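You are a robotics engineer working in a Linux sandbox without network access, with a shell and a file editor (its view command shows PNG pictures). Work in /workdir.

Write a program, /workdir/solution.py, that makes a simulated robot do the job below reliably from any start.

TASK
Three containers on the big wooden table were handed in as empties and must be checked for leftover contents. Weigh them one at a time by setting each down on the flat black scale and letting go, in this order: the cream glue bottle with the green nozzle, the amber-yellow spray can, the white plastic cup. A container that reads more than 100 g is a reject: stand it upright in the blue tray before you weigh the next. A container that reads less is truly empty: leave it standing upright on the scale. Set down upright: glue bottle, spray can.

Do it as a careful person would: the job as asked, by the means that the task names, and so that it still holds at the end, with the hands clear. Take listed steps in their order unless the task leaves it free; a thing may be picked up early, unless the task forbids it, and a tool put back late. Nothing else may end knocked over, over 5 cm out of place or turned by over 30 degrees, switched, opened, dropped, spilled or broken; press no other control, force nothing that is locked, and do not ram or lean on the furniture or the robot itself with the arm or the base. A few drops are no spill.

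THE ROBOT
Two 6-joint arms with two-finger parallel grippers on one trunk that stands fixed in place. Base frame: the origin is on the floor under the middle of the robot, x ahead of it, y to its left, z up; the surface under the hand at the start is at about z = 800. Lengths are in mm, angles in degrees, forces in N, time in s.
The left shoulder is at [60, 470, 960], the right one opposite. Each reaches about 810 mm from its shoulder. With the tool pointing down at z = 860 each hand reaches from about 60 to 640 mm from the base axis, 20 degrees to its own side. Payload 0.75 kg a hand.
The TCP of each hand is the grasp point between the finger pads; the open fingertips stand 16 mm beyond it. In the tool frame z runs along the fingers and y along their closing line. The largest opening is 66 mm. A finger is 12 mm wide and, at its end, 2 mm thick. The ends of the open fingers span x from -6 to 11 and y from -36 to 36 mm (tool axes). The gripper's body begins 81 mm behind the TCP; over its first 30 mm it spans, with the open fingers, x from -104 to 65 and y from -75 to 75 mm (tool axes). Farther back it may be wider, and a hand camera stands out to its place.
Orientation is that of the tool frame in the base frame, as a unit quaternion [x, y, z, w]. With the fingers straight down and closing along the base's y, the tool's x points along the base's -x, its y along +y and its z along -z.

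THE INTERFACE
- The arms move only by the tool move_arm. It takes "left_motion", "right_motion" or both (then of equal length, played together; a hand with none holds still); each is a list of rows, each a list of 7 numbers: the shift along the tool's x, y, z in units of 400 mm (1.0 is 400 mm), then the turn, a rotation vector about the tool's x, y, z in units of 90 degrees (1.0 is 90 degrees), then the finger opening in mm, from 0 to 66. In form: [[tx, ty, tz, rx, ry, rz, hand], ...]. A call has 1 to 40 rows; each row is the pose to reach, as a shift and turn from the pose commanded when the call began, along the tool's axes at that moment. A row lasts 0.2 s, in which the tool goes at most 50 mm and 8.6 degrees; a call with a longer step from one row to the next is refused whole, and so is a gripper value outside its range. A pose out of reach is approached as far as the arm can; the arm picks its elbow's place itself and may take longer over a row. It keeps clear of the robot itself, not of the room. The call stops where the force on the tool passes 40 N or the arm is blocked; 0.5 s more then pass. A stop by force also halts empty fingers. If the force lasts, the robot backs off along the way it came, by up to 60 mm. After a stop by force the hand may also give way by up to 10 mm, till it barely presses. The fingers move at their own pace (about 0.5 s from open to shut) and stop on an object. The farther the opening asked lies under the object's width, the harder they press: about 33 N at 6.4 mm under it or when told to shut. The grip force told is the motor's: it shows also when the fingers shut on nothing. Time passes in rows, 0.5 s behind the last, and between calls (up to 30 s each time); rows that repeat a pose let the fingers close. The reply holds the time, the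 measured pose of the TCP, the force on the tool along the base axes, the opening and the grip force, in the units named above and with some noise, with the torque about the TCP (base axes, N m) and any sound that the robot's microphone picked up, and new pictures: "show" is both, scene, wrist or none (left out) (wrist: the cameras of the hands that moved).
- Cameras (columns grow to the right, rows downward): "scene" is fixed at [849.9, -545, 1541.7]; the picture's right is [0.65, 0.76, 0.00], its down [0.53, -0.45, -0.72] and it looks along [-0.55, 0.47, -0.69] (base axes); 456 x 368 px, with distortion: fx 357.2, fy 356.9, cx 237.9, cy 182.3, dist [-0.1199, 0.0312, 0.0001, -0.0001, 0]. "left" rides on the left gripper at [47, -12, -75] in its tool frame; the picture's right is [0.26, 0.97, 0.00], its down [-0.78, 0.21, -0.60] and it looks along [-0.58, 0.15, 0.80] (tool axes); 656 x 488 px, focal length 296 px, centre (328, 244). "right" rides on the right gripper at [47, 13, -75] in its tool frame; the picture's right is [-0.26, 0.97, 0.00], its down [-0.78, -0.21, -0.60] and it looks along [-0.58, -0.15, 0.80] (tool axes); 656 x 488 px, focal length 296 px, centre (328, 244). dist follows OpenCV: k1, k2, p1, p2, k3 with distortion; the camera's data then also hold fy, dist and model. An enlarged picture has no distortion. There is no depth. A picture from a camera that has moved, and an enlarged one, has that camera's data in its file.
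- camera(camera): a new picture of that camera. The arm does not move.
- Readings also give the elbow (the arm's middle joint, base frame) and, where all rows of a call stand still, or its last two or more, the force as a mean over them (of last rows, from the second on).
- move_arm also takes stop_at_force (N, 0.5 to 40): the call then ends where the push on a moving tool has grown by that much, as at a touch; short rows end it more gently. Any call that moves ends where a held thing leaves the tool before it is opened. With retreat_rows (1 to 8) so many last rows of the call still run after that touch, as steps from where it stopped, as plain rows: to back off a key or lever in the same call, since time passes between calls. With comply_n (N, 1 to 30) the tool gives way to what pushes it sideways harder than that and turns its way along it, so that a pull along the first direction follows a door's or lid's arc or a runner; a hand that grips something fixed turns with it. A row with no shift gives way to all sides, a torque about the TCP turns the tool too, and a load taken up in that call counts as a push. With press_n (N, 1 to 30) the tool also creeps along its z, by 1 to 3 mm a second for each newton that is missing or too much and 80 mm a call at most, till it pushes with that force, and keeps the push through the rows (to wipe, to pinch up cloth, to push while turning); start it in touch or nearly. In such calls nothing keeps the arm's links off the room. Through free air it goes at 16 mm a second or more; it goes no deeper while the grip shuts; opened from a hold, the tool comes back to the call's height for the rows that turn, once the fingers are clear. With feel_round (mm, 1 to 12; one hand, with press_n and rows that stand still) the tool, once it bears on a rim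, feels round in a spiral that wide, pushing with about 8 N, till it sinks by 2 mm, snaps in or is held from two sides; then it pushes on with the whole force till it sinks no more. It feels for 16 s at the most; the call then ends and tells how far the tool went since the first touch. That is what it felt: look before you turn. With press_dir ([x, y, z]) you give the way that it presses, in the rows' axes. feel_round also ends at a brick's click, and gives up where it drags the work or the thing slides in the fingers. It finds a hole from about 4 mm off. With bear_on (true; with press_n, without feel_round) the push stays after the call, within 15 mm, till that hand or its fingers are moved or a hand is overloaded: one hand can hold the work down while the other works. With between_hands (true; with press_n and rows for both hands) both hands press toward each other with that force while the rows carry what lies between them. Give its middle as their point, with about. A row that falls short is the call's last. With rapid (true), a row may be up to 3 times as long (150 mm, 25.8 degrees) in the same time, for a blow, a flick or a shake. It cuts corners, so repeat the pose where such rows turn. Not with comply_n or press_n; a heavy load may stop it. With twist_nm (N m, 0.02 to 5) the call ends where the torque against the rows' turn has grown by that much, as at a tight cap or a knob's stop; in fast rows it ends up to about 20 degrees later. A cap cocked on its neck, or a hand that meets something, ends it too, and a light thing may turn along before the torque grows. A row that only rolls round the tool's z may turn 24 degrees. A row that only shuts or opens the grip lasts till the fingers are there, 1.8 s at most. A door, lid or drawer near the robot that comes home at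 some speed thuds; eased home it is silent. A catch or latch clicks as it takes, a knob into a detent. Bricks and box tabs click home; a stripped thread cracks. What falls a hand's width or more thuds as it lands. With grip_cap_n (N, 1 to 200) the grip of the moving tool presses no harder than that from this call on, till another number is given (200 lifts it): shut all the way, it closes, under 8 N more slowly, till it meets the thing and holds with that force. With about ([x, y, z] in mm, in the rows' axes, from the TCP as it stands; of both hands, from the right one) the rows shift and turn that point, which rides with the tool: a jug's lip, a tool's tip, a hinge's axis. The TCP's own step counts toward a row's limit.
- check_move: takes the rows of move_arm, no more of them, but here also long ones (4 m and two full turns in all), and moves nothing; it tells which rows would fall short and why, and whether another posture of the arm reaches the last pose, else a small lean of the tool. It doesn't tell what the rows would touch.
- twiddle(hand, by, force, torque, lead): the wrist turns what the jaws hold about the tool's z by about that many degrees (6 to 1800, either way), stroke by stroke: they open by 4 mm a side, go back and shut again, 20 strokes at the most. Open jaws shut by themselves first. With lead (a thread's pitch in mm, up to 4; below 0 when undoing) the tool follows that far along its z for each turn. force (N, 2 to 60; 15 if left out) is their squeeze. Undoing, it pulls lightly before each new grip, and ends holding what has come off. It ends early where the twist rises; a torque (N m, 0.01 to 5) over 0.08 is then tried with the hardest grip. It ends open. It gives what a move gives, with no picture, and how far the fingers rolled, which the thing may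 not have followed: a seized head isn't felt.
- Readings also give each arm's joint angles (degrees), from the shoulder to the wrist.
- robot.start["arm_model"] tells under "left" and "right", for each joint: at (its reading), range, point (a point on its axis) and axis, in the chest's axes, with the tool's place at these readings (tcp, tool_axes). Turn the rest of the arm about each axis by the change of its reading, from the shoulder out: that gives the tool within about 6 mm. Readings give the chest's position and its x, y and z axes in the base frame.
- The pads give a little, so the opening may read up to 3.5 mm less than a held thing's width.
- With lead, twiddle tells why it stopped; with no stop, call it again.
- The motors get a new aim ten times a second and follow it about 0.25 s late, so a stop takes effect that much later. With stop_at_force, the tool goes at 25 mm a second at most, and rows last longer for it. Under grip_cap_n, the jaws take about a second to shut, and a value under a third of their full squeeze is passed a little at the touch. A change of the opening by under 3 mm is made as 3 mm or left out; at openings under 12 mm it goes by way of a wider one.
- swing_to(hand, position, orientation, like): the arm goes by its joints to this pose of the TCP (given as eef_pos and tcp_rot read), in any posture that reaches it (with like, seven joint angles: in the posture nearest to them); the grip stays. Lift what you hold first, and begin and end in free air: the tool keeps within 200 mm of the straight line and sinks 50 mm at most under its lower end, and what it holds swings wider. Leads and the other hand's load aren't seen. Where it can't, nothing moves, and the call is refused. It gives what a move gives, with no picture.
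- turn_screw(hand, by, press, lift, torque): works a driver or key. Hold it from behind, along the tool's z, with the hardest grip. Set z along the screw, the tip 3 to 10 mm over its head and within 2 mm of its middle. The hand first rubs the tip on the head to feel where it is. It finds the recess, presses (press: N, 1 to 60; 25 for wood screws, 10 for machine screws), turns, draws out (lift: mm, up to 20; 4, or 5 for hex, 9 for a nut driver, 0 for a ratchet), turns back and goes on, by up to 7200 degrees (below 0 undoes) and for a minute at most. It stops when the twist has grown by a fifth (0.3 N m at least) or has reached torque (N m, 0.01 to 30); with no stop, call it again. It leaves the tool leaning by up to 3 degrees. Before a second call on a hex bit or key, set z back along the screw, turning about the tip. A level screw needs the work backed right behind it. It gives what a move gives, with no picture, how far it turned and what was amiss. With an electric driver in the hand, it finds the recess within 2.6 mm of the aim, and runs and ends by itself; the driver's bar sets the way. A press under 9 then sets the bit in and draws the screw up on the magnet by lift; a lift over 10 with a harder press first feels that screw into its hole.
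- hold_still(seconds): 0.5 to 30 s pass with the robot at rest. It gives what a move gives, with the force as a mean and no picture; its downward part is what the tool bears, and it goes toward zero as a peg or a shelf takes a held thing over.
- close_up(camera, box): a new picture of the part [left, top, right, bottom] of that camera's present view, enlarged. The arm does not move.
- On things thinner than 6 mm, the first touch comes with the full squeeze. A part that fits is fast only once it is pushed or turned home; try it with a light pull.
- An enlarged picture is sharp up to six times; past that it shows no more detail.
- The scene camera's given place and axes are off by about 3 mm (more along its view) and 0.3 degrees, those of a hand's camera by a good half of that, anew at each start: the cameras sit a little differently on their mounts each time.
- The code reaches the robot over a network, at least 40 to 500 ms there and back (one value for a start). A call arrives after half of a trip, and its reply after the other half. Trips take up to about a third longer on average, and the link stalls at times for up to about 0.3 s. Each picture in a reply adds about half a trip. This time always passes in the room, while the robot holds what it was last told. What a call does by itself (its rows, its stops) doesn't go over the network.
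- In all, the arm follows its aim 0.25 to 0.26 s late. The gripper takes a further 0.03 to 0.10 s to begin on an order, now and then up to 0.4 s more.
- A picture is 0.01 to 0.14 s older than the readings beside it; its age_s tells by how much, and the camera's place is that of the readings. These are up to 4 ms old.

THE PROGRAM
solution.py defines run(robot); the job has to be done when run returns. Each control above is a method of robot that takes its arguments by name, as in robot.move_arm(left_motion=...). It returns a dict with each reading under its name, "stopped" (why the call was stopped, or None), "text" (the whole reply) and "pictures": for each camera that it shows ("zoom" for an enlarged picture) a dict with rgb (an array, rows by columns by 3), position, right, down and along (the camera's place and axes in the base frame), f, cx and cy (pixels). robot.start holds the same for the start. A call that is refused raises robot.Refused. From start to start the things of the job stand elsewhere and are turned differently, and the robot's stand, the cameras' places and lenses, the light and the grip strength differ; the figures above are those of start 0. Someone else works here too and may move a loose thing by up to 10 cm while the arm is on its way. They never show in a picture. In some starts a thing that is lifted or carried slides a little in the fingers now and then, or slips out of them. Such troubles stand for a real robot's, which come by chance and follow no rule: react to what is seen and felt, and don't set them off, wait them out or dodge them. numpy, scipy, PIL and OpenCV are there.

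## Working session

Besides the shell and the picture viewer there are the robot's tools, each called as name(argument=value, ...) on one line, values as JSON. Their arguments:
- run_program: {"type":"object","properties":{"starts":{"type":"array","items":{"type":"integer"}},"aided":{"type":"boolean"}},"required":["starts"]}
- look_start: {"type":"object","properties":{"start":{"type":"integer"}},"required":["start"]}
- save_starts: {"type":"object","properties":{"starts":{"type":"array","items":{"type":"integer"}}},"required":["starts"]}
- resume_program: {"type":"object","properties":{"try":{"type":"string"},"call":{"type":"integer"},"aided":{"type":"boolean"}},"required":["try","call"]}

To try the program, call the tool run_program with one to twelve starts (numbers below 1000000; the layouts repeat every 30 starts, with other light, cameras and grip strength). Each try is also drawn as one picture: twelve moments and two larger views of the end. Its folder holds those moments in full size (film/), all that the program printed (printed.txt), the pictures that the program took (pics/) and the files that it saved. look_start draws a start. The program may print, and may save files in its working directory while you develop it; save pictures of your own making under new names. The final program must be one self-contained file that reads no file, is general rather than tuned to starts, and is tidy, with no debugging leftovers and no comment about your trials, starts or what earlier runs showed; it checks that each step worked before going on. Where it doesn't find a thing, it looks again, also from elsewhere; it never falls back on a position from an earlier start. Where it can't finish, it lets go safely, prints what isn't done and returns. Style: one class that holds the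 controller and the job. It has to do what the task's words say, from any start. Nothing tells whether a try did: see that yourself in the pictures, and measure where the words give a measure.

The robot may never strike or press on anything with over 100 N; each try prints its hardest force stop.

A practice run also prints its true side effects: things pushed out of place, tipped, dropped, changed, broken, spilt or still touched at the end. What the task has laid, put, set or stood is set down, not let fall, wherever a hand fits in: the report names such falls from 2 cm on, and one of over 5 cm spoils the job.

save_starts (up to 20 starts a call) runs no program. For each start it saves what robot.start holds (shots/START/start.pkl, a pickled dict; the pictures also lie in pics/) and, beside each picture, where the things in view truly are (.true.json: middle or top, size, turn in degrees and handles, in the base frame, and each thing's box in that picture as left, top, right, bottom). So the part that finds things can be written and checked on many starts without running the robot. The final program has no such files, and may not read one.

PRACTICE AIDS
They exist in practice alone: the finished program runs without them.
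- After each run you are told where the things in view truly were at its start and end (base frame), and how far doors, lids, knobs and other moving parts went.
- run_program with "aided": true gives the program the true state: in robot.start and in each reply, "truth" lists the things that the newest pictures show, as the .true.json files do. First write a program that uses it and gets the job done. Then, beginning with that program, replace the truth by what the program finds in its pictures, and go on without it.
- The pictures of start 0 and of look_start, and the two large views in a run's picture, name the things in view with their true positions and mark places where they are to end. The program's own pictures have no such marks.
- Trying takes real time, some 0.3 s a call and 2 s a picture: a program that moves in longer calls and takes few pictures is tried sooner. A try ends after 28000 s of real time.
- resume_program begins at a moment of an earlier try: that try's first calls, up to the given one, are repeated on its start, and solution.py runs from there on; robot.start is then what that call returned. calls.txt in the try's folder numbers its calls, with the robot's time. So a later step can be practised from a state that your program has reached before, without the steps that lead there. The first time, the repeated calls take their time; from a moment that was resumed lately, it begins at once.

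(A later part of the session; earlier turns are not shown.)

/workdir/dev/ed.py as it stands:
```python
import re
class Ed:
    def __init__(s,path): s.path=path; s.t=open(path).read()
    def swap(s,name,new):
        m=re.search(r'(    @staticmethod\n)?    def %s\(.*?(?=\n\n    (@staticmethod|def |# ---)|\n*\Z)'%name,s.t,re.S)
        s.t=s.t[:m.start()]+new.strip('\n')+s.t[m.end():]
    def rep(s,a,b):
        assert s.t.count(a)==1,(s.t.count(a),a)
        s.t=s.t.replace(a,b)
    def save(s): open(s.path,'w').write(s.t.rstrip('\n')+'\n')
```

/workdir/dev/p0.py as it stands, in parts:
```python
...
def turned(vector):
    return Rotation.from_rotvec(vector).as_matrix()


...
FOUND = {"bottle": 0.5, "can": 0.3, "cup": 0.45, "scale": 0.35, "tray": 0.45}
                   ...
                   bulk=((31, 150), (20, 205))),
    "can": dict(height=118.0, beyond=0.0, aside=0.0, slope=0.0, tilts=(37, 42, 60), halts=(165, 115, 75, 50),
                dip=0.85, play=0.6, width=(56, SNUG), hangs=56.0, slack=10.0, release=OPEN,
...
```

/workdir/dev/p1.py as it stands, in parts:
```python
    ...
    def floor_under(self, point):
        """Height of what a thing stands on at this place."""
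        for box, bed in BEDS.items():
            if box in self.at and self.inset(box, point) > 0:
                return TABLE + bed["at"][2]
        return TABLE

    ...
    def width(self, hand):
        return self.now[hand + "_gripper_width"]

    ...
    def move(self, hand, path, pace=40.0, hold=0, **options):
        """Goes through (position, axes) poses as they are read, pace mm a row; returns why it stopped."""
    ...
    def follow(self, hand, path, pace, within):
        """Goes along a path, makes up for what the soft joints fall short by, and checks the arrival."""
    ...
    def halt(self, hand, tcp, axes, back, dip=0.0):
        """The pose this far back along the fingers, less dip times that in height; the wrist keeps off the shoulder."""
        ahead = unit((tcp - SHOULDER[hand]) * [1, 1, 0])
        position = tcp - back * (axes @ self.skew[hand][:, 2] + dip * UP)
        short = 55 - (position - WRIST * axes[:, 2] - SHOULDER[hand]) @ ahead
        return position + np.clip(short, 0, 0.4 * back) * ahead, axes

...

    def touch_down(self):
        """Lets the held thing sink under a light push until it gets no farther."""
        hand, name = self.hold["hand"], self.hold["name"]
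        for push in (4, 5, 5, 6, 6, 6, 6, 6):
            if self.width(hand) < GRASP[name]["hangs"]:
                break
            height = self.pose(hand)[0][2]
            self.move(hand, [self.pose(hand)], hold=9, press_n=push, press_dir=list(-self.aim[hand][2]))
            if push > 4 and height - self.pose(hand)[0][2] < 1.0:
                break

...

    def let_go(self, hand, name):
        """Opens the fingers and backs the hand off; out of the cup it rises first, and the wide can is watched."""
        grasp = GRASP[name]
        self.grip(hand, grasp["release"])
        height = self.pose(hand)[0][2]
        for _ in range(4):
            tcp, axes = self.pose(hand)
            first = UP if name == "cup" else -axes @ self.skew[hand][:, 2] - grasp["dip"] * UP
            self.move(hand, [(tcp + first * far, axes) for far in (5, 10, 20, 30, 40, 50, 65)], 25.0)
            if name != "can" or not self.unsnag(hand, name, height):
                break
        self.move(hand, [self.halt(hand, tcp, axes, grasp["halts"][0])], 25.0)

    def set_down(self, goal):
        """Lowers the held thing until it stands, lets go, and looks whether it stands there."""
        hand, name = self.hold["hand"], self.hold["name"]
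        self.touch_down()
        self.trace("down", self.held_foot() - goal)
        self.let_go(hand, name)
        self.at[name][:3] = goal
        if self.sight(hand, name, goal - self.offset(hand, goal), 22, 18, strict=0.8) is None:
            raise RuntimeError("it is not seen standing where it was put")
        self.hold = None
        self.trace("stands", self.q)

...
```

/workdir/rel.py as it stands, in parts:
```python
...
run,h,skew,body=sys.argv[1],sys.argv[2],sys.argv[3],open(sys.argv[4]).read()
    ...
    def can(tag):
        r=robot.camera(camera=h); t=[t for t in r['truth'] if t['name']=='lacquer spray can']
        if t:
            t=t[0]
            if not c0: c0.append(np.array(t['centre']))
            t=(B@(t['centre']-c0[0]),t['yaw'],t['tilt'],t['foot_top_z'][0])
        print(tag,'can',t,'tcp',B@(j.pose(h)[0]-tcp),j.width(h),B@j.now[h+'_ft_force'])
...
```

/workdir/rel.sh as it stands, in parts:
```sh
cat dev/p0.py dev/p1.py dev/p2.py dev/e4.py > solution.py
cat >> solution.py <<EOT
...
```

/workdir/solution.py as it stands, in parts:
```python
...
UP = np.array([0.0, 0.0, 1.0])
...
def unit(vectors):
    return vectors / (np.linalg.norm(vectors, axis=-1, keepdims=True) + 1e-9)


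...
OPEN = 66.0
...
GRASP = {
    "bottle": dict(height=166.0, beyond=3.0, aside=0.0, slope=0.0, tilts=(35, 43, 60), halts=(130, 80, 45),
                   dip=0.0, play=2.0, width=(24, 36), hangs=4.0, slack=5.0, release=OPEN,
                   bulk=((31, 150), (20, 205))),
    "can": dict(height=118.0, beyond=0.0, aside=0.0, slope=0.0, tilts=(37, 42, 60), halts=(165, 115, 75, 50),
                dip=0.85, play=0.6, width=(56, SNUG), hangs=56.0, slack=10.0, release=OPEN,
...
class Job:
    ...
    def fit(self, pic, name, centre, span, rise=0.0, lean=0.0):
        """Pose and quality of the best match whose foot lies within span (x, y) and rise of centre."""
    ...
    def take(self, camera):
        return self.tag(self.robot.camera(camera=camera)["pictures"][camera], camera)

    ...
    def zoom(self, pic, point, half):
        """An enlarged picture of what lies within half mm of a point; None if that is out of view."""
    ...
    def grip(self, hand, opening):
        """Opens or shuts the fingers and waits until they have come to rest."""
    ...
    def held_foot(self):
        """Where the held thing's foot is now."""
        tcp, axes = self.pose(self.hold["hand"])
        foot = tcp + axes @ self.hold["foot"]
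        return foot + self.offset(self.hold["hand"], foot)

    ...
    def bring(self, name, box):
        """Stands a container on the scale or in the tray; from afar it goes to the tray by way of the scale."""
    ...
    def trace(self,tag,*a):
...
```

resume_program(try="037_start143", call=169, aided=true)

```text
start 143: the program ran to its end; ended at 239 s after 17 calls; force stops 0; side effects: none; picture: runs/039_start143/film.png
truly, at the start (base frame, mm): glue bottle middle [339.0, 173.0, 902.0], turned -154.0 degrees; parts scale pan top [468.0, 25.0, 818.0], turned -90.0 degrees; picking tray top [362.0, -298.0, 804.0], turned 85.0 degrees; lacquer spray can middle [507.0, 308.0, 888.0], turned 91.0 degrees; mixing cup middle [298.0, -40.0, 840.0], turned -90.0 degrees; parts scale tare button middle [364.0, -30.0, 819.0], slid to -0.0 (shut 0.0, open 2.0); picking tray middle [362.0, -298.0, 825.0], turned 85.0 degrees; parts scale middle [450.0, 25.0, 809.0], turned -90.0 degrees; lacquer spray can nozzle middle [507.0, 308.0, 985.0], slid to -0.0 (shut 0.0, open 5.0); poplar keystone middle [600.0, -200.0, 815.0], turned -85.0 degrees
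truly, at the end (base frame, mm): glue bottle middle [419.0, -395.0, 906.0], turned 149.0 degrees; parts scale pan top [468.0, 25.0, 818.0], turned -90.0 degrees; picking tray top [362.0, -298.0, 804.0], turned 85.0 degrees; lacquer spray can middle [364.0, -328.0, 892.0], turned -5.0 degrees; mixing cup middle [298.0, -40.0, 840.0], turned -90.0 degrees; picking tray middle [362.0, -298.0, 825.0], turned 85.0 degrees; lacquer spray can nozzle middle [364.0, -328.0, 989.0], slid to -0.0 (shut 0.0, open 5.0); parts scale tare button middle [364.0, -30.0, 819.0], slid to -0.0 (shut 0.0, open 2.0); rough poplar panel middle [620.0, -410.0, 809.0], turned -88.0 degrees; poplar keystone middle [600.0, -200.0, 815.0], turned -85.0 degrees; driver battery pack middle [575.0, -620.0, 868.0], turned -90.0 degrees; parts scale middle [450.0, 25.0, 809.0], turned -90.0 degrees; cordless driver middle [575.0, -680.0, 824.0], turned -90.0 degrees; walnut test board middle [730.0, -210.0, 811.0], turned -87.0 degrees; poplar rosette block middle [745.0, -388.0, 811.0], turned -88.0 degrees
truly, parts that move: parts scale tare button slides from 0 (shut) to 2 (open) mm: -0 at the start, -0 to -0 on the way, -0 at the end; lacquer spray can nozzle slides from 0 (shut) to 5 (open) mm: -0 at the start, -0 to -0 on the way, -0 at the end
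start can (array([0., 0., 0.]), 1.0, 5, 803.0) tcp [0. 0. 0.] 64.1 [3.8 1.4 4.3]
open can (array([ 4. , -0.6, -1. ]), -7.0, 2, 804.0) tcp [-1.1 -0.7 -1.7] 66.1 [-2.7 -0.5  3.1]
(-4, 0, -12) can (array([ 5.1,  0.3, -1. ]), -7.0, 1, 804.0) tcp [-1.5 -1.1 -6.5] 66.1 [ 0.4 -2.  12.6]
(-4, 0, -12) can (array([ 6.5,  3.1, -2. ]), -6.0, 0, 804.0) tcp [ -2.3   0.7 -13.7] 66.1 [ 2.4 -4.9 17.1]
(-8, 0, -12) can (array([ 2.7,  4.7, -2. ]), -5.0, 0, 804.0) tcp [-15.5   1.  -34.9] 66.1 [2.7 0.3 6.8]
(-15, 0, -5) can (array([ 2.7,  4.7, -2. ]), -5.0, 0, 804.0) tcp [-31.8   1.6 -44.8] 66.1 [ 8.   2.9 -0.9]
(-25, 0, 0) can (array([ 2.7,  4.7, -2. ]), -5.0, 0, 804.0) tcp [-57.7   0.4 -47.7] 66.1 [10.6  8.2 -6.8]
```

```bash
cd /workdir && cat > stress.py <<'E'
import sys
src=''.join(open(f'dev/{n}.py').read() for n in('p0','p1','p2','e4'))
open('solution.py','w').write(src+open(sys.argv[1]).read())
E
cat > s1.txt <<'E'

GRASP["can"]["beyond"]=-8.0
class T(Job):
    def truth(self,tag):
        r=self.robot.camera(camera='scene'); d={t['name']:t for t in r['truth']}
        h=self.hand; tcp,a=self.pose(h); ahead=unit(a[:,2]*[1,1,0]); B=np.array([ahead,np.cross(UP,ahead),UP])
        c=d.get('lacquer spray can'); n=d.get('lacquer spray can nozzle')
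        if not c: self.trace('note',tag,'unseen'); return
        cc=np.array(c['centre']); lean=(np.array(n['centre'])-cc)/97 if n else np.zeros(3)
        if tag=='held': self.c0=cc
        self.trace('note','T',tag,cc,'lean',np.degrees(lean[:2]),'B',np.degrees(B@lean)[:2],c['tilt'],c['yaw'],'moved',B@(cc-self.c0))
        return c
    def set_down(self,goal):
        self.truth('held')
        f=self.held_foot(); pic=self.zoom(self.take('scene'),f+90*UP,125)
        pose,q=self.fit(pic,'can',f,(20,20),rise=12,lean=0.05)
        self.trace('note','T fit',round(q,2),pose[:3],np.degrees(pose[4:6]),f)
        super().set_down(goal)
        self.truth('left')
    def let_go(self,hand,name):
        if self.hold:
            self.truth('down'); self.grip(hand,OPEN); self.truth('open')
        super().let_go(hand,name)
    def work(self):
        for k in range(6):
            try: self.bring('can',('scale','tray')[k%2])
            except RuntimeError as e: print(e); break
def run(robot):
    T(robot).work()
E
python stress.py s1.txt
```

```text
(no output)
```

run_program(starts=[143,113,129,100,101,102], aided=true)

```text
start 143: the program ran to its end; ended at 489 s after 385 calls; force stops 0; side effects: none; picture: runs/040_start143/film.png
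truly, at the start (base frame, mm): glue bottle middle [339.0, 173.0, 902.0], turned -154.0 degrees; parts scale pan top [468.0, 25.0, 818.0], turned -90.0 degrees; picking tray top [362.0, -298.0, 804.0], turned 85.0 degrees; lacquer spray can middle [507.0, 308.0, 888.0], turned 91.0 degrees; mixing cup middle [298.0, -40.0, 840.0], turned -90.0 degrees; parts scale tare button middle [364.0, -30.0, 819.0], slid to -0.0 (shut 0.0, open 2.0); picking tray middle [362.0, -298.0, 825.0], turned 85.0 degrees; parts scale middle [450.0, 25.0, 809.0], turned -90.0 degrees; lacquer spray can nozzle middle [507.0, 308.0, 985.0], slid to -0.0 (shut 0.0, open 5.0); poplar keystone middle [600.0, -200.0, 815.0], turned -85.0 degrees
truly, at the end (base frame, mm): glue bottle middle [339.0, 173.0, 902.0], turned -154.0 degrees; parts scale pan top [468.0, 25.0, 818.0], turned -90.0 degrees; picking tray top [362.0, -298.0, 804.0], turned 85.0 degrees; lacquer spray can middle [414.0, -395.0, 892.0], turned -46.0 degrees; mixing cup middle [298.0, -40.0, 840.0], turned -90.0 degrees; lacquer spray can nozzle middle [414.0, -395.0, 989.0], slid to -0.0 (shut 0.0, open 5.0); picking tray middle [362.0, -298.0, 825.0], turned 85.0 degrees; parts scale tare button middle [364.0, -30.0, 819.0], slid to -0.0 (shut 0.0, open 2.0)
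truly, parts that move: parts scale tare button slides from 0 (shut) to 2 (open) mm: -0 at the start, -0 to -0 on the way, -0 at the end; lacquer spray can nozzle slides from 0 (shut) to 5 (open) mm: -0 at the start, -0 to -0 on the way, -0 at the end; cordless driver switch slides from 0 (shut) to 12 (open) mm: 0 at the start, 0 to 0 on the way, 0 at the end; cordless driver direction switch slides from 0 (shut) to 12 (open) mm: 0 at the start, 0 to 0 on the way, 0 at the end; doweled stile left dowel slides from 0 (shut) to 14 (open) mm: 0 at the start, 0 to 0 on the way, 0 at the end
can: it is not seen where it was

start 113: the program ran to its end; ended at 433 s after 282 calls; force stops 0; side effects: none; picture: runs/040_start113/film.png
truly, at the start (base frame, mm): glue bottle middle [339.0, 173.0, 902.0], turned -154.0 degrees; parts scale pan top [468.0, 25.0, 818.0], turned -90.0 degrees; picking tray top [362.0, -298.0, 804.0], turned 85.0 degrees; lacquer spray can middle [507.0, 308.0, 888.0], turned 91.0 degrees; mixing cup middle [298.0, -40.0, 840.0], turned -90.0 degrees; parts scale tare button middle [364.0, -30.0, 819.0], slid to -0.0 (shut 0.0, open 2.0); picking tray middle [362.0, -298.0, 825.0], turned 85.0 degrees; parts scale middle [450.0, 25.0, 809.0], turned -90.0 degrees; lacquer spray can nozzle middle [507.0, 308.0, 985.0], slid to -0.0 (shut 0.0, open 5.0); poplar keystone middle [600.0, -200.0, 815.0], turned -85.0 degrees; rough poplar panel middle [620.0, -410.0, 809.0], turned -88.0 degrees
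truly, at the end (base frame, mm): glue bottle middle [339.0, 173.0, 902.0], turned -154.0 degrees; parts scale pan top [468.0, 25.0, 818.0], turned -90.0 degrees; picking tray top [362.0, -298.0, 804.0], turned 85.0 degrees; lacquer spray can middle [413.0, -389.0, 892.0], turned -74.0 degrees; mixing cup middle [298.0, -40.0, 840.0], turned -90.0 degrees; lacquer spray can nozzle middle [413.0, -389.0, 989.0], slid to -0.0 (shut 0.0, open 5.0); picking tray middle [362.0, -298.0, 825.0], turned 85.0 degrees; parts scale tare button middle [364.0, -30.0, 819.0], slid to -0.0 (shut 0.0, open 2.0)
truly, parts that move: parts scale tare button slides from 0 (shut) to 2 (open) mm: -0 at the start, -0 to -0 on the way, -0 at the end; lacquer spray can nozzle slides from 0 (shut) to 5 (open) mm: -0 at the start, -0 to -0 on the way, -0 at the end; cordless driver switch slides from 0 (shut) to 12 (open) mm: 0 at the start, 0 to 0 on the way, 0 at the end; cordless driver direction switch slides from 0 (shut) to 12 (open) mm: 0 at the start, 0 to 0 on the way, 0 at the end; doweled stile left dowel slides from 0 (shut) to 14 (open) mm: 0 at the start, 0 to 0 on the way, 0 at the end

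start 129: the program ran to its end; ended at 347 s after 273 calls; force stops 0; side effects: none; picture: runs/040_start129/film.png
truly, at the start (base frame, mm): glue bottle middle [365.0, 148.0, 902.0], turned 160.0 degrees; parts scale pan top [468.0, -25.0, 818.0], turned -90.0 degrees; picking tray top [370.0, -354.0, 804.0], turned 90.0 degrees; lacquer spray can middle [470.0, 244.0, 888.0], turned -1.0 degrees; mixing cup middle [298.0, -90.0, 840.0], turned -90.0 degrees; lacquer spray can nozzle middle [470.0, 244.0, 985.0], slid to -0.0 (shut 0.0, open 5.0); parts scale tare button middle [364.0, -80.0, 819.0], slid to -0.0 (shut 0.0, open 2.0); parts scale middle [450.0, -25.0, 809.0], turned -90.0 degrees; picking tray middle [370.0, -354.0, 825.0], turned 90.0 degrees; poplar keystone middle [600.0, -250.0, 815.0], turned -85.0 degrees
truly, at the end (base frame, mm): glue bottle middle [365.0, 148.0, 902.0], turned 160.0 degrees; parts scale pan top [468.0, -25.0, 818.0], turned -90.0 degrees; picking tray top [370.0, -354.0, 804.0], turned 91.0 degrees; lacquer spray can middle [413.0, -423.0, 892.0], turned -52.0 degrees; mixing cup middle [298.0, -90.0, 840.0], turned -90.0 degrees; lacquer spray can nozzle middle [413.0, -423.0, 989.0], slid to -0.0 (shut 0.0, open 5.0); picking tray middle [370.0, -354.0, 825.0], turned 91.0 degrees; parts scale tare button middle [364.0, -80.0, 819.0], slid to -0.0 (shut 0.0, open 2.0)
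truly, parts that move: lacquer spray can nozzle slides from 0 (shut) to 5 (open) mm: -0 at the start, -0 to -0 on the way, -0 at the end; parts scale tare button slides from 0 (shut) to 2 (open) mm: -0 at the start, -0 to -0 on the way, -0 at the end; cordless driver direction switch slides from 0 (shut) to 12 (open) mm: 0 at the start, 0 to 0 on the way, 0 at the end; doweled stile left dowel slides from 0 (shut) to 14 (open) mm: 0 at the start, 0 to 0 on the way, 0 at the end; cordless driver switch slides from 0 (shut) to 12 (open) mm: 0 at the start, 0 to 0 on the way, 0 at the end

start 100: the program ran to its end; ended at 402 s after 267 calls; force stops 0; side effects: none; picture: runs/040_start100/film.png
truly, at the start (base frame, mm): glue bottle middle [431.0, 209.0, 902.0], turned 56.0 degrees; parts scale pan top [518.0, 25.0, 818.0], turned -90.0 degrees; picking tray top [409.0, -380.0, 804.0], turned -101.0 degrees; lacquer spray can middle [538.0, 255.0, 888.0], turned 108.0 degrees; mixing cup middle [348.0, -40.0, 840.0], turned -90.0 degrees; lacquer spray can nozzle middle [538.0, 255.0, 985.0], slid to -0.0 (shut 0.0, open 5.0); parts scale tare button middle [414.0, -30.0, 819.0], slid to -0.0 (shut 0.0, open 2.0); parts scale middle [500.0, 25.0, 809.0], turned -90.0 degrees; picking tray middle [409.0, -380.0, 825.0], turned -101.0 degrees; poplar keystone middle [650.0, -200.0, 815.0], turned -85.0 degrees
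truly, at the end (base frame, mm): glue bottle middle [431.0, 209.0, 902.0], turned 56.0 degrees; parts scale pan top [518.0, 25.0, 818.0], turned -90.0 degrees; picking tray top [409.0, -380.0, 804.0], turned -101.0 degrees; lacquer spray can middle [436.0, -459.0, 892.0], turned -55.0 degrees; mixing cup middle [348.0, -40.0, 840.0], turned -90.0 degrees; lacquer spray can nozzle middle [436.0, -459.0, 989.0], slid to -0.0 (shut 0.0, open 5.0); picking tray middle [409.0, -380.0, 825.0], turned -101.0 degrees
truly, parts that move: lacquer spray can nozzle slides from 0 (shut) to 5 (open) mm: -0 at the start, -0 to -0 on the way, -0 at the end; parts scale tare button slides from 0 (shut) to 2 (open) mm: -0 at the start, -0 to -0 on the way, -0 at the end; cordless driver switch slides from 0 (shut) to 12 (open) mm: 0 at the start, 0 to 0 on the way, 0 at the end; cordless driver direction switch slides from 0 (shut) to 12 (open) mm: 0 at the start, 0 to 0 on the way, 0 at the end; cordless driver bit turns from 0 (shut) to 360 (open) degrees: 0 at the start, 0 to 0 on the way, 0 at the end

start 101: the program ran to its end; ended at 337 s after 290 calls; force stops 0; side effects: none; picture: runs/040_start101/film.png
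truly, at the start (base frame, mm): glue bottle middle [317.0, 190.0, 902.0], turned -41.0 degrees; parts scale pan top [468.0, -25.0, 818.0], turned -90.0 degrees; picking tray top [356.0, -377.0, 804.0], turned -95.0 degrees; lacquer spray can middle [466.0, 147.0, 888.0], turned 76.0 degrees; mixing cup middle [298.0, -90.0, 840.0], turned -90.0 degrees; lacquer spray can nozzle middle [466.0, 147.0, 985.0], slid to -0.0 (shut 0.0, open 5.0); picking tray middle [356.0, -377.0, 825.0], turned -95.0 degrees; parts scale middle [450.0, -25.0, 809.0], turned -90.0 degrees; parts scale tare button middle [364.0, -80.0, 819.0], slid to -0.0 (shut 0.0, open 2.0); poplar keystone middle [600.0, -250.0, 815.0], turned -85.0 degrees; rough poplar panel middle [620.0, -460.0, 809.0], turned -88.0 degrees; walnut test board middle [730.0, -260.0, 811.0], turned -87.0 degrees
truly, at the end (base frame, mm): glue bottle middle [317.0, 190.0, 902.0], turned -41.0 degrees; parts scale pan top [468.0, -25.0, 818.0], turned -90.0 degrees; picking tray top [356.0, -377.0, 804.0], turned -95.0 degrees; lacquer spray can middle [386.0, -465.0, 892.0], turned 35.0 degrees; mixing cup middle [298.0, -90.0, 840.0], turned -90.0 degrees; lacquer spray can nozzle middle [386.0, -465.0, 989.0], slid to -0.0 (shut 0.0, open 5.0); picking tray middle [356.0, -377.0, 825.0], turned -95.0 degrees; parts scale tare button middle [364.0, -80.0, 819.0], slid to -0.0 (shut 0.0, open 2.0)
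truly, parts that move: lacquer spray can nozzle slides from 0 (shut) to 5 (open) mm: -0 at the start, -0 to -0 on the way, -0 at the end; parts scale tare button slides from 0 (shut) to 2 (open) mm: -0 at the start, -0 to -0 on the way, -0 at the end; cordless driver switch slides from 0 (shut) to 12 (open) mm: 0 at the start, 0 to 0 on the way, 0 at the end; cordless driver direction switch slides from 0 (shut) to 12 (open) mm: 0 at the start, 0 to 0 on the way, 0 at the end

start 102: the program ran to its end; ended at 422 s after 376 calls; force stops 0; side effects: none; picture: runs/040_start102/film.png
truly, at the start (base frame, mm): glue bottle middle [382.0, 289.0, 902.0], turned -1.0 degrees; parts scale pan top [518.0, 25.0, 818.0], turned -90.0 degrees; picking tray top [430.0, -320.0, 804.0], turned -85.0 degrees; lacquer spray can middle [484.0, 187.0, 888.0], turned -175.0 degrees; mixing cup middle [348.0, -40.0, 840.0], turned -90.0 degrees; lacquer spray can nozzle middle [484.0, 187.0, 985.0], slid to -0.0 (shut 0.0, open 5.0); parts scale tare button middle [414.0, -30.0, 819.0], slid to -0.0 (shut 0.0, open 2.0); parts scale middle [500.0, 25.0, 809.0], turned -90.0 degrees; picking tray middle [430.0, -320.0, 825.0], turned -85.0 degrees; poplar keystone middle [650.0, -200.0, 815.0], turned -85.0 degrees
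truly, at the end (base frame, mm): glue bottle middle [382.0, 289.0, 902.0], turned -1.0 degrees; parts scale pan top [518.0, 25.0, 818.0], turned -90.0 degrees; picking tray top [430.0, -320.0, 804.0], turned -85.0 degrees; lacquer spray can middle [477.0, -394.0, 892.0], turned 98.0 degrees; mixing cup middle [348.0, -40.0, 840.0], turned -90.0 degrees; lacquer spray can nozzle middle [477.0, -394.0, 989.0], slid to -0.0 (shut 0.0, open 5.0); picking tray middle [430.0, -320.0, 825.0], turned -85.0 degrees
truly, parts that move: lacquer spray can nozzle slides from 0 (shut) to 5 (open) mm: -0 at the start, -0 to -0 on the way, -0 at the end; parts scale tare button slides from 0 (shut) to 2 (open) mm: -0 at the start, -0 to -0 on the way, -0 at the end; cordless driver switch slides from 0 (shut) to 12 (open) mm: 0 at the start, 0 to 0 on the way, 0 at the end; doweled stile left dowel slides from 0 (shut) to 14 (open) mm: 0 at the start, 0 to 0 on the way, 0 at the end; cordless driver direction switch slides from 0 (shut) to 12 (open) mm: 0 at the start, 0 to 0 on the way, 0 at the end
```

```bash
cd /workdir; cat > st.py <<'E'
import sys,re,glob,numpy as np
np.set_printoptions(precision=1,suppress=True,linewidth=200)
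def vs(l): return [np.array(v.split(),float) for v in re.findall(r'\[(.*?)\]',l)]
for f in sorted(glob.glob(f'runs/{sys.argv[1]}_start*/log.txt')):
    print(f[5:-8]); out=''
    for l in open(f):
        t=l.split()
        if t[1]=='hand': out=f' {t[2][0]} {t[3][0]} w'
        if t[1]=='grip': out+=' '+l.split(']')[2].split()[0]
        if t[1]=='trouble': print('   ',l[:60])
        if t[1]=='slide': out+=f' s{vs(l)[0][2]:.0f}' if vs(l) else ' s?'
        if t[1]=='down': out+=f' j5 {vs(l)[-1][0]:.0f}'
        if t[1]=='note' and t[2]=='gap': out+=' g'+(f'{float(t[-1]):.0f}' if t[-1]!='None' else '?')
        if t[1]=='note' and t[2]=='T' and t[3]=='fit': out+=f' fit {t[4]} e{vs(l)[1]-lean}'
        elif t[1]=='note' and t[2]=='T':
            v=vs(l); lean=v[1]; yaw=float(l.split(']')[3].split()[1])
            if t[3]=='held': y0=yaw; out+=f' | held{v[2]}'
            elif t[3] in('down','open'): out+=f' {t[3]}{v[2]}'+(f'y{(yaw-y0+180)%360-180:.0f}' if t[3]=='open' else '')
            elif t[3]=='left': print(out+f' left{v[3][:2].round()}y{(yaw-y0+180)%360-180:.0f}')
            else: out+=f' {t[3]}{v[2]}'
E
python st.py 040
```

```text
040_start100
 l s w 64.1 s-0 s-1 | held[0. 0.] fit 0.65 e[-0.  -0.3] j5 44 down[0. 0.] open[0. 0.]y0 g? left[1. 1.]y0
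 r t w 64.0 s1 s-8 | held[-1.8 -1.9] fit 0.69 e[0.4 0. ] j5 -79 down[-1.3 -1.7] open[-0.4 -0.8]y3 g56 left[0. 2.]y5
 r s w 63.8 s4 s4 | held[ 0.4 -0.4] fit 0.48 e[-0.6 -0.4] j5 1 down[-0.4 -0.4] open[0. 0.]y1 g62 left[5. 1.]y1
 r t w 64.2 s1 s-2 | held[-2.  -3.2] fit 0.73 e[0.4 0.4] j5 -91 down[-2.2 -2.7] open[0. 0.]y5 g57 left[3. 0.]y5
 r s w 63.5 s3 s-8 | held[ 6.3 -0.5] fit 0.54 e[ 0.  -0.6] j5 0 down[ 5.  -0.9] open[0. 0.]y-10 g55 left[-4.  0.]y-10
 r t w 65.0 g59 64.3 s1 s1 | held[-0.9 -1. ] fit 0.69 e[0.5 0.1] j5 -83 down[0. 0.] open[0. 0.]y2 g57 left[2. 3.]y2
040_start101
 l s w 64.4 s2 s2 | held[-0.  -0.6] fit 0.67 e[-0.5  0.1] j5 45 down[0. 0.] open[0. 0.]y0 g? left[1. 1.]y0
 r t w 64.3 s1 s0 | held[-0.   0.6] fit 0.66 e[ 0.9 -0.1] j5 -18 down[0. 0.] open[0. 0.]y-1 g53 left[ 2. -1.]y-1
 r s w 63.5 s1 s1 | held[-0.3  1.3] fit 0.48 e[ 0.4 -0.7] j5 0 down[0.5 0.4] open[-0.4  0.5]y0 g57 left[ 1. -2.]y0
 r t w 65.2 g49 64.1 s1 s1 | held[-0.6 -0. ] fit 0.66 e[ 0.9 -0.2] j5 -22 down[0. 0.] open[0. 0.]y0 g55 left[2. 1.]y0
 r s w 64.1 s1 s0 | held[-0.4 -0.4] fit 0.46 e[-0.6  0.1] j5 -0 down[0. 0.] open[0. 0.]y0 g57 left[2. 1.]y0
 r t w 64.6 s0 s0 | held[-0.7  1.1] fit 0.67 e[ 0.7 -0.2] j5 -47 down[0.5 0.7] open[0. 0.]y-1 g54 left[ 3. -1.]y-1
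040_start102
 l s w 65.0 g55 63.8 s1 s-2 | held[-0.6 -0.1] fit 0.57 e[-0.3 -0.6] j5 -42 down[0. 0.] open[0. 0.]y-1 g? left[ 3. -0.]y-1
 r t w 64.4 s2 s-1 | held[-0.3 -1.3] fit 0.46 e[0.2 0.3] j5 -86 down[ 0.1 -0.6] open[0. 0.]y0 g60 left[ 1. -1.]y0
 r s w 64.8 g54 63.6 s-0 s-1 | held[ 0.4 -0.4] fit 0.47 e[-0.1 -0.3] j5 0 down[-0.  -0.8] open[0. 0.]y0 g66 left[2. 1.]y0
 r t w 65.2 g58 65.0 g58 63.6 s0 s-1 | held[ 1.3 -0.3] fit 0.47 e[0.3 0.3] j5 -88 down[0. 0.] open[0. 0.]y1 g? left[0. 0.]y1
 r s w 64.2 s2 s2 | held[-1.2  0.4] fit 0.44 e[-0.1  0.1] j5 -1 down[0. 0.] open[0. 0.]y0 g59 left[1. 1.]y0
 r t w 65.0 g60 64.4 s2 s-0 | held[ 0.1 -0.6] fit 0.49 e[0.9 0.1] j5 -82 down[0. 0.] open[0. 0.]y1 g? left[1. 0.]y1
040_start113
 l s w 64.8 g54 64.0 s-1 s0 | held[ 9.7 -1.4] fit 0.6 e[ 0.9 -0.2] j5 0 down[ 8.8 -0.6] open[0. 0.]y24 g43 left[-12.   1.]y24
 r t w 64.0 s2 s1 | held[-4.2  3.5] fit 0.68 e[-0.1 -0.5] j5 -70 down[-4.2  2.8] open[0. 0.]y-10 g55 left[9. 0.]y-10
 r s w 64.0 s2 s2 | held[-0.8  0.1] fit 0.52 e[0.6 0.2] j5 0 down[ 0.4 -0.5] open[0. 0.]y0 g54 left[ 3. -0.]y0
 r t w 63.6 s2 s0 | held[-3.8  3.2] fit 0.7 e[0.4 0. ] j5 -74 down[-4.4  3.2] open[0.4 2.4]y-8 g58 left[ 7. -1.]y-9
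 r s w 63.6 s1 s1 | held[ 0.8 -0.1] fit 0.47 e[-1.  0.] j5 0 down[0. 0.] open[0. 0.]y0 g53 left[6. 0.]y0
 r t w 63.6 s2 s0 | held[-3.8  3.3] fit 0.73 e[ 0.  -0.2] j5 -77 down[-3.8  2.7] open[0. 0.]y-7 g57 left[10.  4.]y-7
040_start129
 l s w 63.4 s1 s-0 | held[-0.8 -0.1] fit 0.63 e[ 0.1 -0.1] j5 1 down[0. 0.] open[0. 0.]y0 g? left[ 4. -0.]y0
 r t w 63.7 s0 s0 | held[-0.5  0.7] fit 0.49 e[0.1 0.2] j5 -8 down[0.1 0.6] open[0. 0.]y0 g51 left[ 3. -1.]y0
 r s w 64.0 s0 s0 | held[-0.8  0.1] fit 0.31 e[-0.1 -0.8] j5 0 down[0. 0.] open[0. 0.]y-1 g54 left[ 1. -2.]y-1
 r t w 64.2 s2 s0 | held[-0.1  2.4] fit 0.49 e[ 0.1 -0.4] j5 -56 down[1.1 1.8] open[0. 0.]y2 g55 left[ 1. -1.]y2
 r s w 63.7 s1 s2 | held[0. 0.] fit 0.32 e[-0.2 -1.8] j5 1 down[0. 0.] open[0. 0.]y-1 g57 left[ 6. -2.]y-1
 r t w 64.2 s0 s0 | held[-0.1  1.8] fit 0.51 e[-0.3  0.2] j5 -56 down[-0.1  2.4] open[-0.   1.2]y0 g56 left[ 2. -1.]y-1
040_start143
 l s w 65.0 g52 63.3 s0 s-2 | held[-2.  -1.4] fit 0.65 e[ 0.4 -0.1] j5 1 down[-2.4 -1. ] open[0. 0.]y5 g60 left[ 6. -0.]y5
 r t w 64.7 g49 65.2 g48 65.0 g47 64.1 s3 s1 | held[-2.3  2.4] fit 0.61 e[ 0.4 -0.2] j5 -66 down[-1.7  2.4] open[0. 0.]y-3 g59 left[ 7. -1.]y-3
    216 trouble it is not seen where it was [ 327.2 -408.7 1061.
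 r s w 64.7 g45 65.0 g44 64.4 s2 s3 | held[ 4.3 -2.7] fit 0.42 e[-0.5 -0.9] j5 -1 down[ 1.8 -2.3] open[0. 0.]y-6 g51 left[ 6. -1.]y-6
 r t w 63.3 s1 s1 | held[-3.1  2.9] fit 0.59 e[0.1 0.2] j5 -72 down[-4.8  3.4] open[0. 0.]y-9 g54 left[10. -0.]y-9
 r s w 63.3 s2 s2 | held[0. 0.] fit 0.43 e[ 0.3 -0.4] j5 0 down[-0.8  0.1] open[0. 0.]y1 g56 left[ 6. -0.]y1
 r t w 63.6 s2 s1 | held[-3.8  3.2] fit 0.66 e[0.2 0. ] j5 -76 down[-4.5  3.8] open[-0.1  1.2]y-8 g57 left[8. 1.]y-9
```

```bash
cd /workdir; sed -n 6,36p runs/040_start113/log.txt | cut -c1-170; echo; grep -n "held" runs/040_start100/log.txt | sed -n 5p; awk '/hand right scale/{c++} c==2' runs/040_start100/log.txt | head -22 | cut -c1-170
```

```text
0 hand left scale
8 sight left can [  4.5  -3.7 172.9] 8.3 [507.2 299.8 791.8] 0.69 [ 3.6 -0.7 -3.2] [ 2. 37. -1.]
11 sight left can [  1.5  -9.4 117.4] 0.4 [503.2 295.5 793. ] 0.75 [ 5.1 -0.6 -1.3] [  2.  26. -10.]
13 sight left can [-9.6 -3.7 70.6] 1.7 [505.8 297.6 795.3] 0.71 [ 4.2 -1.3 -1.9] [  3.  20. -11.]
16 sight left can [-24.1  -2.1  17.4] -1.9 [506.2 297.  797.1] 0.68 [ 4.2 -1.9 -1.9] [ 2.  9. -8.]
18 sight left can [-24.3  -0.   17.1] 0.1 [506.5 297.6 796.6] 0.68 [ 4.1 -1.9 -2. ] [ 0.  9. -7.]
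22 in 41 0 [ 0.3 -1.1  1.5] [499.1 302.3 913.1] [-13.8   5.8   1.9] 66.0 0.1 [-1. 11. -6.]
25 grip [499.5 301.5 913.5] [-6.9  2.7  1.7] 64.8 24.9 [-1. 11. -6.]
30 note gap 0.74 [ 47.6 -26.4  26.2] 54.42232959236608
36 sight left can [ -6.2 -12.  187.2] 2.7 [521.  298.4 802.2] 0.68 [ 4.4 -1.1 -3. ] [-28.  43.  40.]
38 sight left can [ -0.8  -6.5 110.7] 1.8 [514.6 299.1 797.7] 0.71 [ 4.4  0.3 -2.9] [-30.  34.  36.]
41 sight left can [-0.7 -6.8 74.8] -1.2 [514.9 298.6 800.1] 0.71 [ 4.5 -0.2 -2.8] [-33.  28.  39.]
44 sight left can [-32.1  -1.1  15.3] -1.6 [516.3 298.3 802.6] 0.71 [ 4.6 -0.9 -2.9] [-52.  19.  59.]
46 sight left can [-32.9   0.8  15.7] 0.3 [516.6 298.3 802.3] 0.72 [ 4.6 -0.9 -2.9] [-52.  18.  60.]
50 in 41 15 [-0.8  0.5  0.2] [509.5 299.6 920.1] [-13.    7.8   0.4] 66.0 0.1 [-41.  20.  47.]
54 grip [510.6 299.7 920.1] [-9.   4.5  0.9] 64.0 25.1 [-41.  20.  48.]
54 search scene scale 0.44 [449.6  17.8 800.   -0. ]
54 search scene bottle 0.9 [334.7 171.6 800.    0. ]
54 search scene cup 0.73 [297.1 -42.8 800.    0. ]
58 lifted [-2.4  4.1  2.9] [508.9 303.  971. ] [  1.9   0.4 -15.7] 64.0 25.2 [-29.  29.  34.]
58 slide can 0.69 [ 5.7 -1.4 -1.3]
66 carried [ 5.7  0.7 45.6] [464.5  10.6 983.4] [-15.1  17.8  -8.3] 64.0 24.5 [-2. 33. -7.]
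66 search scene scale 0.4 [439.5  30.9 800.    0. ]
66 slide can 0.62 [  9.4 -12.6   0.3]
72 note T held [473.   3. 924.] lean [ 5.3 -8.3] B [ 9.7 -1.4] 10 26.0 moved [0. 0. 0.]
72 note T fit 0.6 [470.5  -1.7 831.9] [ 6.2 -8.5] [462.4  14.5 830. ]
80 down [ 3.6 -3.5 -2.8] [465.8   7.6 935.2] [ 0.2 -2.4  6.8] 64.0 24.7 [ 0. 27. -8.]
80 note T down [475.   1. 910.] lean [ 5.3 -7.1] B [ 8.8 -0.6] 9 26.0 moved [  2.8   0.2 -14. ]
83 note T open [467.  12. 906.] lean [0. 0.] B [0. 0.] 0 50.0 moved [-10.7   1.4 -18. ]
88 note gap 0.69 [ 21.9 -36.7  36.9] 42.70153648961971
91 stands 0.64

135:294 note T held [503.  -1. 912.] lean [4.7 4.1] B [ 6.3 -0.5] 6 14.0 moved [0. 0. 0.]
256 hand right scale
261 sight right can [ 14.6  -4.8 161.3] 4.9 [ 430.5 -457.7  808.1] 0.52 [ 2.8 -0.4 -4.2] [-2. 44.  9.]
263 sight right can [  1.1 -16.4 121.7] -3.3 [ 430.8 -472.9  805. ] 0.58 [ 7.4 -0.4 -0.4] [-5. 32. 14.]
265 sight right can [-1.5 -8.7 72.4] -0.1 [ 432.2 -472.   806.5] 0.56 [ 7.1 -1.  -0.2] [-5. 20. 15.]
268 sight right can [-24.6  -3.   17.3] -0.6 [ 430.4 -471.6  805.7] 0.68 [ 7.  -0.5  0.1] [-22.   4.  31.]
271 in 44 0 [ 0.8 -0.3  0.9] [ 421.7 -469.9  922.8] [-12.1   1.1  -1.3] 66.0 0.0 [-2.  5. 10.]
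274 grip [ 422.6 -471.5  923.1] [-8.4  0.5 -0.2] 63.5 32.8 [-2.  5. 10.]
274 search scene scale 0.63 [502.7  26.4 800.   -0.1]
274 search scene bottle 0.87 [436.6 206.2 800.    0. ]
274 search scene cup 0.7 [357.3 -43.6 800.    0. ]
279 lifted [-3.2  0.2  1.7] [ 419.9 -471.9 1000.8] [  2.5  -0.2 -15.7] 63.5 32.8 [ 1. 24.  8.]
279 slide can 0.58 [ 5.8 -2.5  2.8]
289 carried [ 7.7 -7.8 36.7] [500.4 -22.7 973.7] [-15.7 -17.8  -7.7] 63.2 32.1 [-4. 32. 10.]
289 search scene scale 0.58 [499.3  28.6 800.   -0. ]
289 slide can 0.65 [13.8  5.8 -7.8]
294 note T held [503.  -1. 912.] lean [4.7 4.1] B [ 6.3 -0.5] 6 14.0 moved [0. 0. 0.]
294 note T fit 0.54 [510.    2.7 820. ] [4.7 3.5] [497.5   5.1 838.3]
301 down [ 4.3  2.7 16.1] [499.8 -17.3 953.1] [2.6 3.9 7. ] 63.2 32.6 [ 0. 28.  8.]
301 note T down [504.   1. 908.] lean [4.1 3. ] B [ 5.  -0.9] 5 14.0 moved [ 2.1  0.7 -4. ]
304 note T open [500.  -4. 906.] lean [0. 0.] B [0. 0.] 0 4.0 moved [-4.2  0.1 -6. ]
309 note gap 0.72 [47.6 27.7 33.6] 54.820431948093805
312 stands 0.6
```

```bash
cd /workdir && python - <<'E'
import glob,re,numpy as np
S=[]
for f in sorted(glob.glob('runs/0[234]*_start*/log.txt')):
    for l in open(f):
        t=l.split()
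        if t[1]=='slide' and t[2]=='can':
            v=re.findall(r'\[(.*?)\]',l)
            if v: S.append((float(v[0].split()[2]),f[5:-8]))
S.sort(); print(len(S),S[:16])
E
awk '$1>=205 && $1<=235' runs/040_start143/log.txt | cut -c1-150; grep -h trouble runs/03[017]_start*/log.txt | cut -c1-50 | sed 's/^[0-9]* //; s/\[.*//' | sort | uniq -c
```

```text
192 [(-32.0, '031_start120'), (-7.8, '040_start100'), (-7.6, '040_start100'), (-7.4, '031_start117'), (-7.1, '029_start47'), (-7.0, '031_start117'), (-6.9, '031_start120'), (-6.0, '031_start120'), (-5.7, '037_start129'), (-5.4, '037_start128'), (-4.9, '031_start110'), (-4.0, '037_start129'), (-3.8, '031_start110'), (-2.8, '031_start118'), (-2.7, '031_start118'), (-2.3, '029_start51')]
206 note gap 0.7 [58.6 -1.4 19.5] 58.59170198871875
209 stands 0.53
209 note T left [ 421. -391.  892.] lean [0. 0.] B [0. 0.] 0 6.0 moved [  7.  -1. -18.]
213 search scene scale 0.69 [443.7  22.6 800.   -0. ]
213 search scene tray 0.87 [ 359.2 -299.2  800.    -0.1]
213 search scene bottle 0.9 [331.7 170.9 800.    0. ]
213 search scene can 0.61 [ 419.  -393.6  804.     0. ]
213 search scene cup 0.71 [297.7 -44.2 800.    0. ]
213 hand right scale
216 trouble it is not seen where it was [ 327.2 -408.7 1061.7] [7.3 3.8 7.3] 66.1 0.0 [ 0. 48. -1.]
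221 note gap 0.19 None None
226 search scene scale 0.69 [443.3  22.9 800.   -0. ]
226 search scene tray 0.87 [ 359.2 -299.5  800.    -0.1]
226 search scene bottle 0.9 [331.7 170.9 800.    0. ]
226 search scene can 0.61 [ 417.1 -394.   800.     0. ]
226 search scene cup 0.69 [297.3 -44.3 800.    0. ]
226 hand right scale
229 sight right can [ 13.2   3.5 151.9] -2.3 [ 418.8 -381.6  818.3] 0.43 [-1.6  1.6  2.9] [ 1. 48. -1.]
231 sight right can [  6.1  -1.6 120.7] -1.3 [ 419.6 -390.1  817.7] 0.46 [1.  1.5 6.1] [ 1. 38. -6.]
233 sight right can [ 5.6 -0.9 75.1] 0.3 [ 418.3 -391.6  815.3] 0.49 [1.6 2.4 6.8] [ 0. 28. -6.]
235 sight right can [-23.9  -4.   17.4] -0.5 [ 417.1 -392.7  814.8] 0.62 [1.9 3.1 7. ] [-3. 12. -2.]
      2 trouble it is not seen standing where it was p
      8 trouble it is not seen where it was 
      2 trouble it slid in the fingers 
      1 trouble it slipped from the fingers 
      2 trouble stopped in row 5 (left hand): the held 
```

```bash
cd /workdir && cp dev/p0.py dev/p0_v3.py && cp dev/p1.py dev/p1_v3.py && python - <<'E'
import sys; sys.path.insert(0,'dev')
from ed import Ed
e=Ed('dev/p0.py')
e.rep('"can": dict(height=118.0, beyond=0.0,','"can": dict(height=118.0, beyond=-7.0,')
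e.save()
e=Ed('dev/p1.py')
e.swap('touch_down','''
    def straighten(self):
        """Rights the held can on its foot if the scene camera shows it leaning. True if it had to."""
        hand, foot = self.hold["hand"], self.held_foot()
        foot[2] = self.floor_under(foot)
        pic = self.zoom(self.take("scene"), foot + 90 * UP, 125)
        if pic is None:
            return False
        pose, quality = self.fit(pic, "can", foot, (28, 28), lean=0.05)
        self.trace("note", "lean", round(quality, 2), np.degrees(pose[4:6]), pose[:3] - foot)
        if quality < FOUND["can"] or not 0.04 < np.linalg.norm(pose[4:6]) < 0.28:
            return False
        turn = turned(np.cross([*pose[4:6], 0.0], UP))
        tcp, axes = self.pose(hand)
        arm = -axes @ self.hold["foot"]
        self.follow(hand, [(tcp + turn @ arm - arm, turn @ axes)], 5.0, 3.0)
        return True

    def touch_down(self):
        """Lets the held thing sink under a light push until it gets no farther."""
        hand, name = self.hold["hand"], self.hold["name"]
        for push in (4, 5, 5, 6, 6, 6, 6, 6):
            if self.width(hand) < GRASP[name]["hangs"]:
                break
            height = self.pose(hand)[0][2]
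            self.move(hand, [self.pose(hand)], hold=9, press_n=push, press_dir=list(-self.aim[hand][2]))
            if push > 4 and height - self.pose(hand)[0][2] < 1.0:
                break
''')
e.swap('unsnag','''
    def snagged(self, hand):
        """Whether the can, which is as wide as the open fingers, still hangs between their tips."""
        tcp, axes = self.pose(hand)
        true = axes @ self.skew[hand]
        ahead = unit(true[:, 2] * [1, 1, 0])
        sight = self.sight(hand, "can", tcp + 20 * ahead - GRASP["can"]["height"] * UP, 25, 25, strict=0.9)
        self.trace("note", "gap", self.q, sight and true @ sight["mark"], sight and true @ sight["mark"] @ ahead)
        return sight is not None and np.linalg.norm(true[:2] @ sight["mark"]) < 15
''')
e.swap('let_go','''
    def let_go(self, hand, name):
        """Opens the fingers and backs off; they rise out of the cup, and are stripped off a can that they drag."""
        grasp = GRASP[name]
        self.grip(hand, grasp["release"])
        tcp, axes = self.pose(hand)
        back = -axes @ self.skew[hand][:, 2] - grasp["dip"] * UP
        self.move(hand, [(tcp + (UP if name == "cup" else back) * far, axes) for far in range(5, 66, 10)], 25.0)
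        if name == "can" and self.snagged(hand):
            self.follow(hand, [(tcp, axes)], 8.0, 5.0)
            self.follow(hand, [(tcp + 16 * back - 22 * UP, axes)], 4.0, 6.0)
            self.move(hand, [(tcp + 65 * back - 12 * UP, axes)], 8.0)
        self.move(hand, [self.halt(hand, tcp, axes, grasp["halts"][0])], 25.0)
''')
e.rep('''        self.touch_down()
        self.trace("down", self.held_foot() - goal)
''','''        self.touch_down()
        for _ in range(2):
            if name != "can" or not self.straighten():
                break
            self.touch_down()
        self.trace("down", self.held_foot() - goal)
''')
e.save()
E
cat > b1.txt <<'E'
can('start'); m0=j.move
def mv(*a,**k):
    r=m0(*a,**k); can('  mv'); return r
j.move=mv
j.let_go(h,'can'); print(open('log.txt').read())
E
python rel.py 037_start143 right -0.1,5.9,4.3 b1.txt
```

```text
(no output)
```

resume_program(try="037_start143", call=169, aided=true)

```text
start 143: the program ran to its end; ended at 237 s after 13 calls; force stops 0; side effects: none; picture: runs/041_start143/film.png
truly, at the start (base frame, mm): glue bottle middle [339.0, 173.0, 902.0], turned -154.0 degrees; parts scale pan top [468.0, 25.0, 818.0], turned -90.0 degrees; picking tray top [362.0, -298.0, 804.0], turned 85.0 degrees; lacquer spray can middle [507.0, 308.0, 888.0], turned 91.0 degrees; mixing cup middle [298.0, -40.0, 840.0], turned -90.0 degrees; parts scale tare button middle [364.0, -30.0, 819.0], slid to -0.0 (shut 0.0, open 2.0); picking tray middle [362.0, -298.0, 825.0], turned 85.0 degrees; parts scale middle [450.0, 25.0, 809.0], turned -90.0 degrees; lacquer spray can nozzle middle [507.0, 308.0, 985.0], slid to -0.0 (shut 0.0, open 5.0); poplar keystone middle [600.0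, -200.0, 815.0], turned -85.0 degrees
truly, at the end (base frame, mm): glue bottle middle [419.0, -395.0, 906.0], turned 149.0 degrees; parts scale pan top [468.0, 25.0, 818.0], turned -90.0 degrees; picking tray top [362.0, -298.0, 804.0], turned 85.0 degrees; lacquer spray can middle [367.0, -335.0, 892.0], turned -6.0 degrees; mixing cup middle [298.0, -40.0, 840.0], turned -90.0 degrees; lacquer spray can nozzle middle [367.0, -335.0, 989.0], slid to -0.0 (shut 0.0, open 5.0); picking tray middle [362.0, -298.0, 825.0], turned 85.0 degrees; parts scale tare button middle [364.0, -30.0, 819.0], slid to -0.0 (shut 0.0, open 2.0); rough poplar panel middle [620.0, -410.0, 809.0], turned -88.0 degrees; poplar keystone middle [600.0, -200.0, 815.0], turned -85.0 degrees
truly, parts that move: parts scale tare button slides from 0 (shut) to 2 (open) mm: -0 at the start, -0 to -0 on the way, -0 at the end; lacquer spray can nozzle slides from 0 (shut) to 5 (open) mm: -0 at the start, -0 to -0 on the way, -0 at the end
start can (array([0., 0., 0.]), 1.0, 5, 803.0) tcp [0. 0. 0.] 64.1 [3.8 1.4 4.3]
  mv can (array([ 4. , -0.6, -1. ]), -7.0, 2, 804.0) tcp [-1.1 -0.6 -1.6] 66.1 [-2.1 -1.1  3.3]
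  mv can (array([ 4. , -0.6, -1. ]), -7.0, 2, 804.0) tcp [-1.2 -0.8 -1.7] 66.1 [-2.2 -1.5  3.4]
  mv can (array([ 4.7, -2.7, -2. ]), -6.0, 0, 804.0) tcp [-41.6   1.1 -11.2] 66.1 [13.   8.  -3.9]
  mv can (array([ 4.7, -2.7, -2. ]), -6.0, 0, 804.0) tcp [-104.6   -3.1  121.4] 66.1 [ 3.7  1.2 -9.5]
233 note gap 0.59 [53.1  3.1 16.4] 52.97050487846239
```

```bash
cd /workdir && python - <<'E'
import sys; sys.path.insert(0,'dev')
from ed import Ed
e=Ed('dev/p1.py')
e.rep('''        self.move(hand, [(tcp + (UP if name == "cup" else back) * far, axes) for far in range(5, 66, 10)], 25.0)
''','''        first = 1.3 * UP if name == "cup" else back
        self.move(hand, [(tcp + first * far, axes) for far in (4, 10, 20, 30, 40, 50)], 25.0)
''')
e.save()
E
cat > b1.txt <<'E'
m0=j.move; n=[0]
def mv(*a,**k):
    r=m0(*a,**k); n[0]+=1
    if n[0]>2: can('  mv')
    return r
j.move=mv
j.let_go(h,'can'); print(open('log.txt').read())
E
python rel.py 037_start143 right -0.1,5.9,4.3 b1.txt
```

```text
(no output)
```

resume_program(try="037_start143", call=169, aided=true)

```text
start 143: the program ran to its end; ended at 235 s after 10 calls; force stops 0; side effects: none; picture: runs/042_start143/film.png
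truly, at the start (base frame, mm): glue bottle middle [339.0, 173.0, 902.0], turned -154.0 degrees; parts scale pan top [468.0, 25.0, 818.0], turned -90.0 degrees; picking tray top [362.0, -298.0, 804.0], turned 85.0 degrees; lacquer spray can middle [507.0, 308.0, 888.0], turned 91.0 degrees; mixing cup middle [298.0, -40.0, 840.0], turned -90.0 degrees; parts scale tare button middle [364.0, -30.0, 819.0], slid to -0.0 (shut 0.0, open 2.0); picking tray middle [362.0, -298.0, 825.0], turned 85.0 degrees; parts scale middle [450.0, 25.0, 809.0], turned -90.0 degrees; lacquer spray can nozzle middle [507.0, 308.0, 985.0], slid to -0.0 (shut 0.0, open 5.0); poplar keystone middle [600.0, -200.0, 815.0], turned -85.0 degrees
truly, at the end (base frame, mm): glue bottle middle [419.0, -395.0, 906.0], turned 149.0 degrees; parts scale pan top [468.0, 25.0, 818.0], turned -90.0 degrees; picking tray top [362.0, -298.0, 804.0], turned 85.0 degrees; lacquer spray can middle [353.0, -335.0, 892.0], turned -4.0 degrees; mixing cup middle [298.0, -40.0, 840.0], turned -90.0 degrees; lacquer spray can nozzle middle [353.0, -335.0, 989.0], slid to -0.0 (shut 0.0, open 5.0); picking tray middle [362.0, -298.0, 825.0], turned 85.0 degrees; parts scale tare button middle [364.0, -30.0, 819.0], slid to -0.0 (shut 0.0, open 2.0); rough poplar panel middle [620.0, -410.0, 809.0], turned -88.0 degrees; poplar keystone middle [600.0, -200.0, 815.0], turned -85.0 degrees
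truly, parts that move: parts scale tare button slides from 0 (shut) to 2 (open) mm: -0 at the start, -0 to -0 on the way, -0 at the end; lacquer spray can nozzle slides from 0 (shut) to 5 (open) mm: -0 at the start, -0 to -0 on the way, -0 at the end
  mv can (array([0., 0., 0.]), -4.0, 0, 804.0) tcp [-32.5   0.2 -11.6] 66.1 [12.8  6.9 -3.3]
  mv can (array([0., 0., 0.]), -4.0, 0, 804.0) tcp [-103.2   -2.1  123.3] 66.1 [ 3.2  2.  -9.5]
232 note gap 0.57 [35.6  0.9 21.3] 35.367863715528415
```

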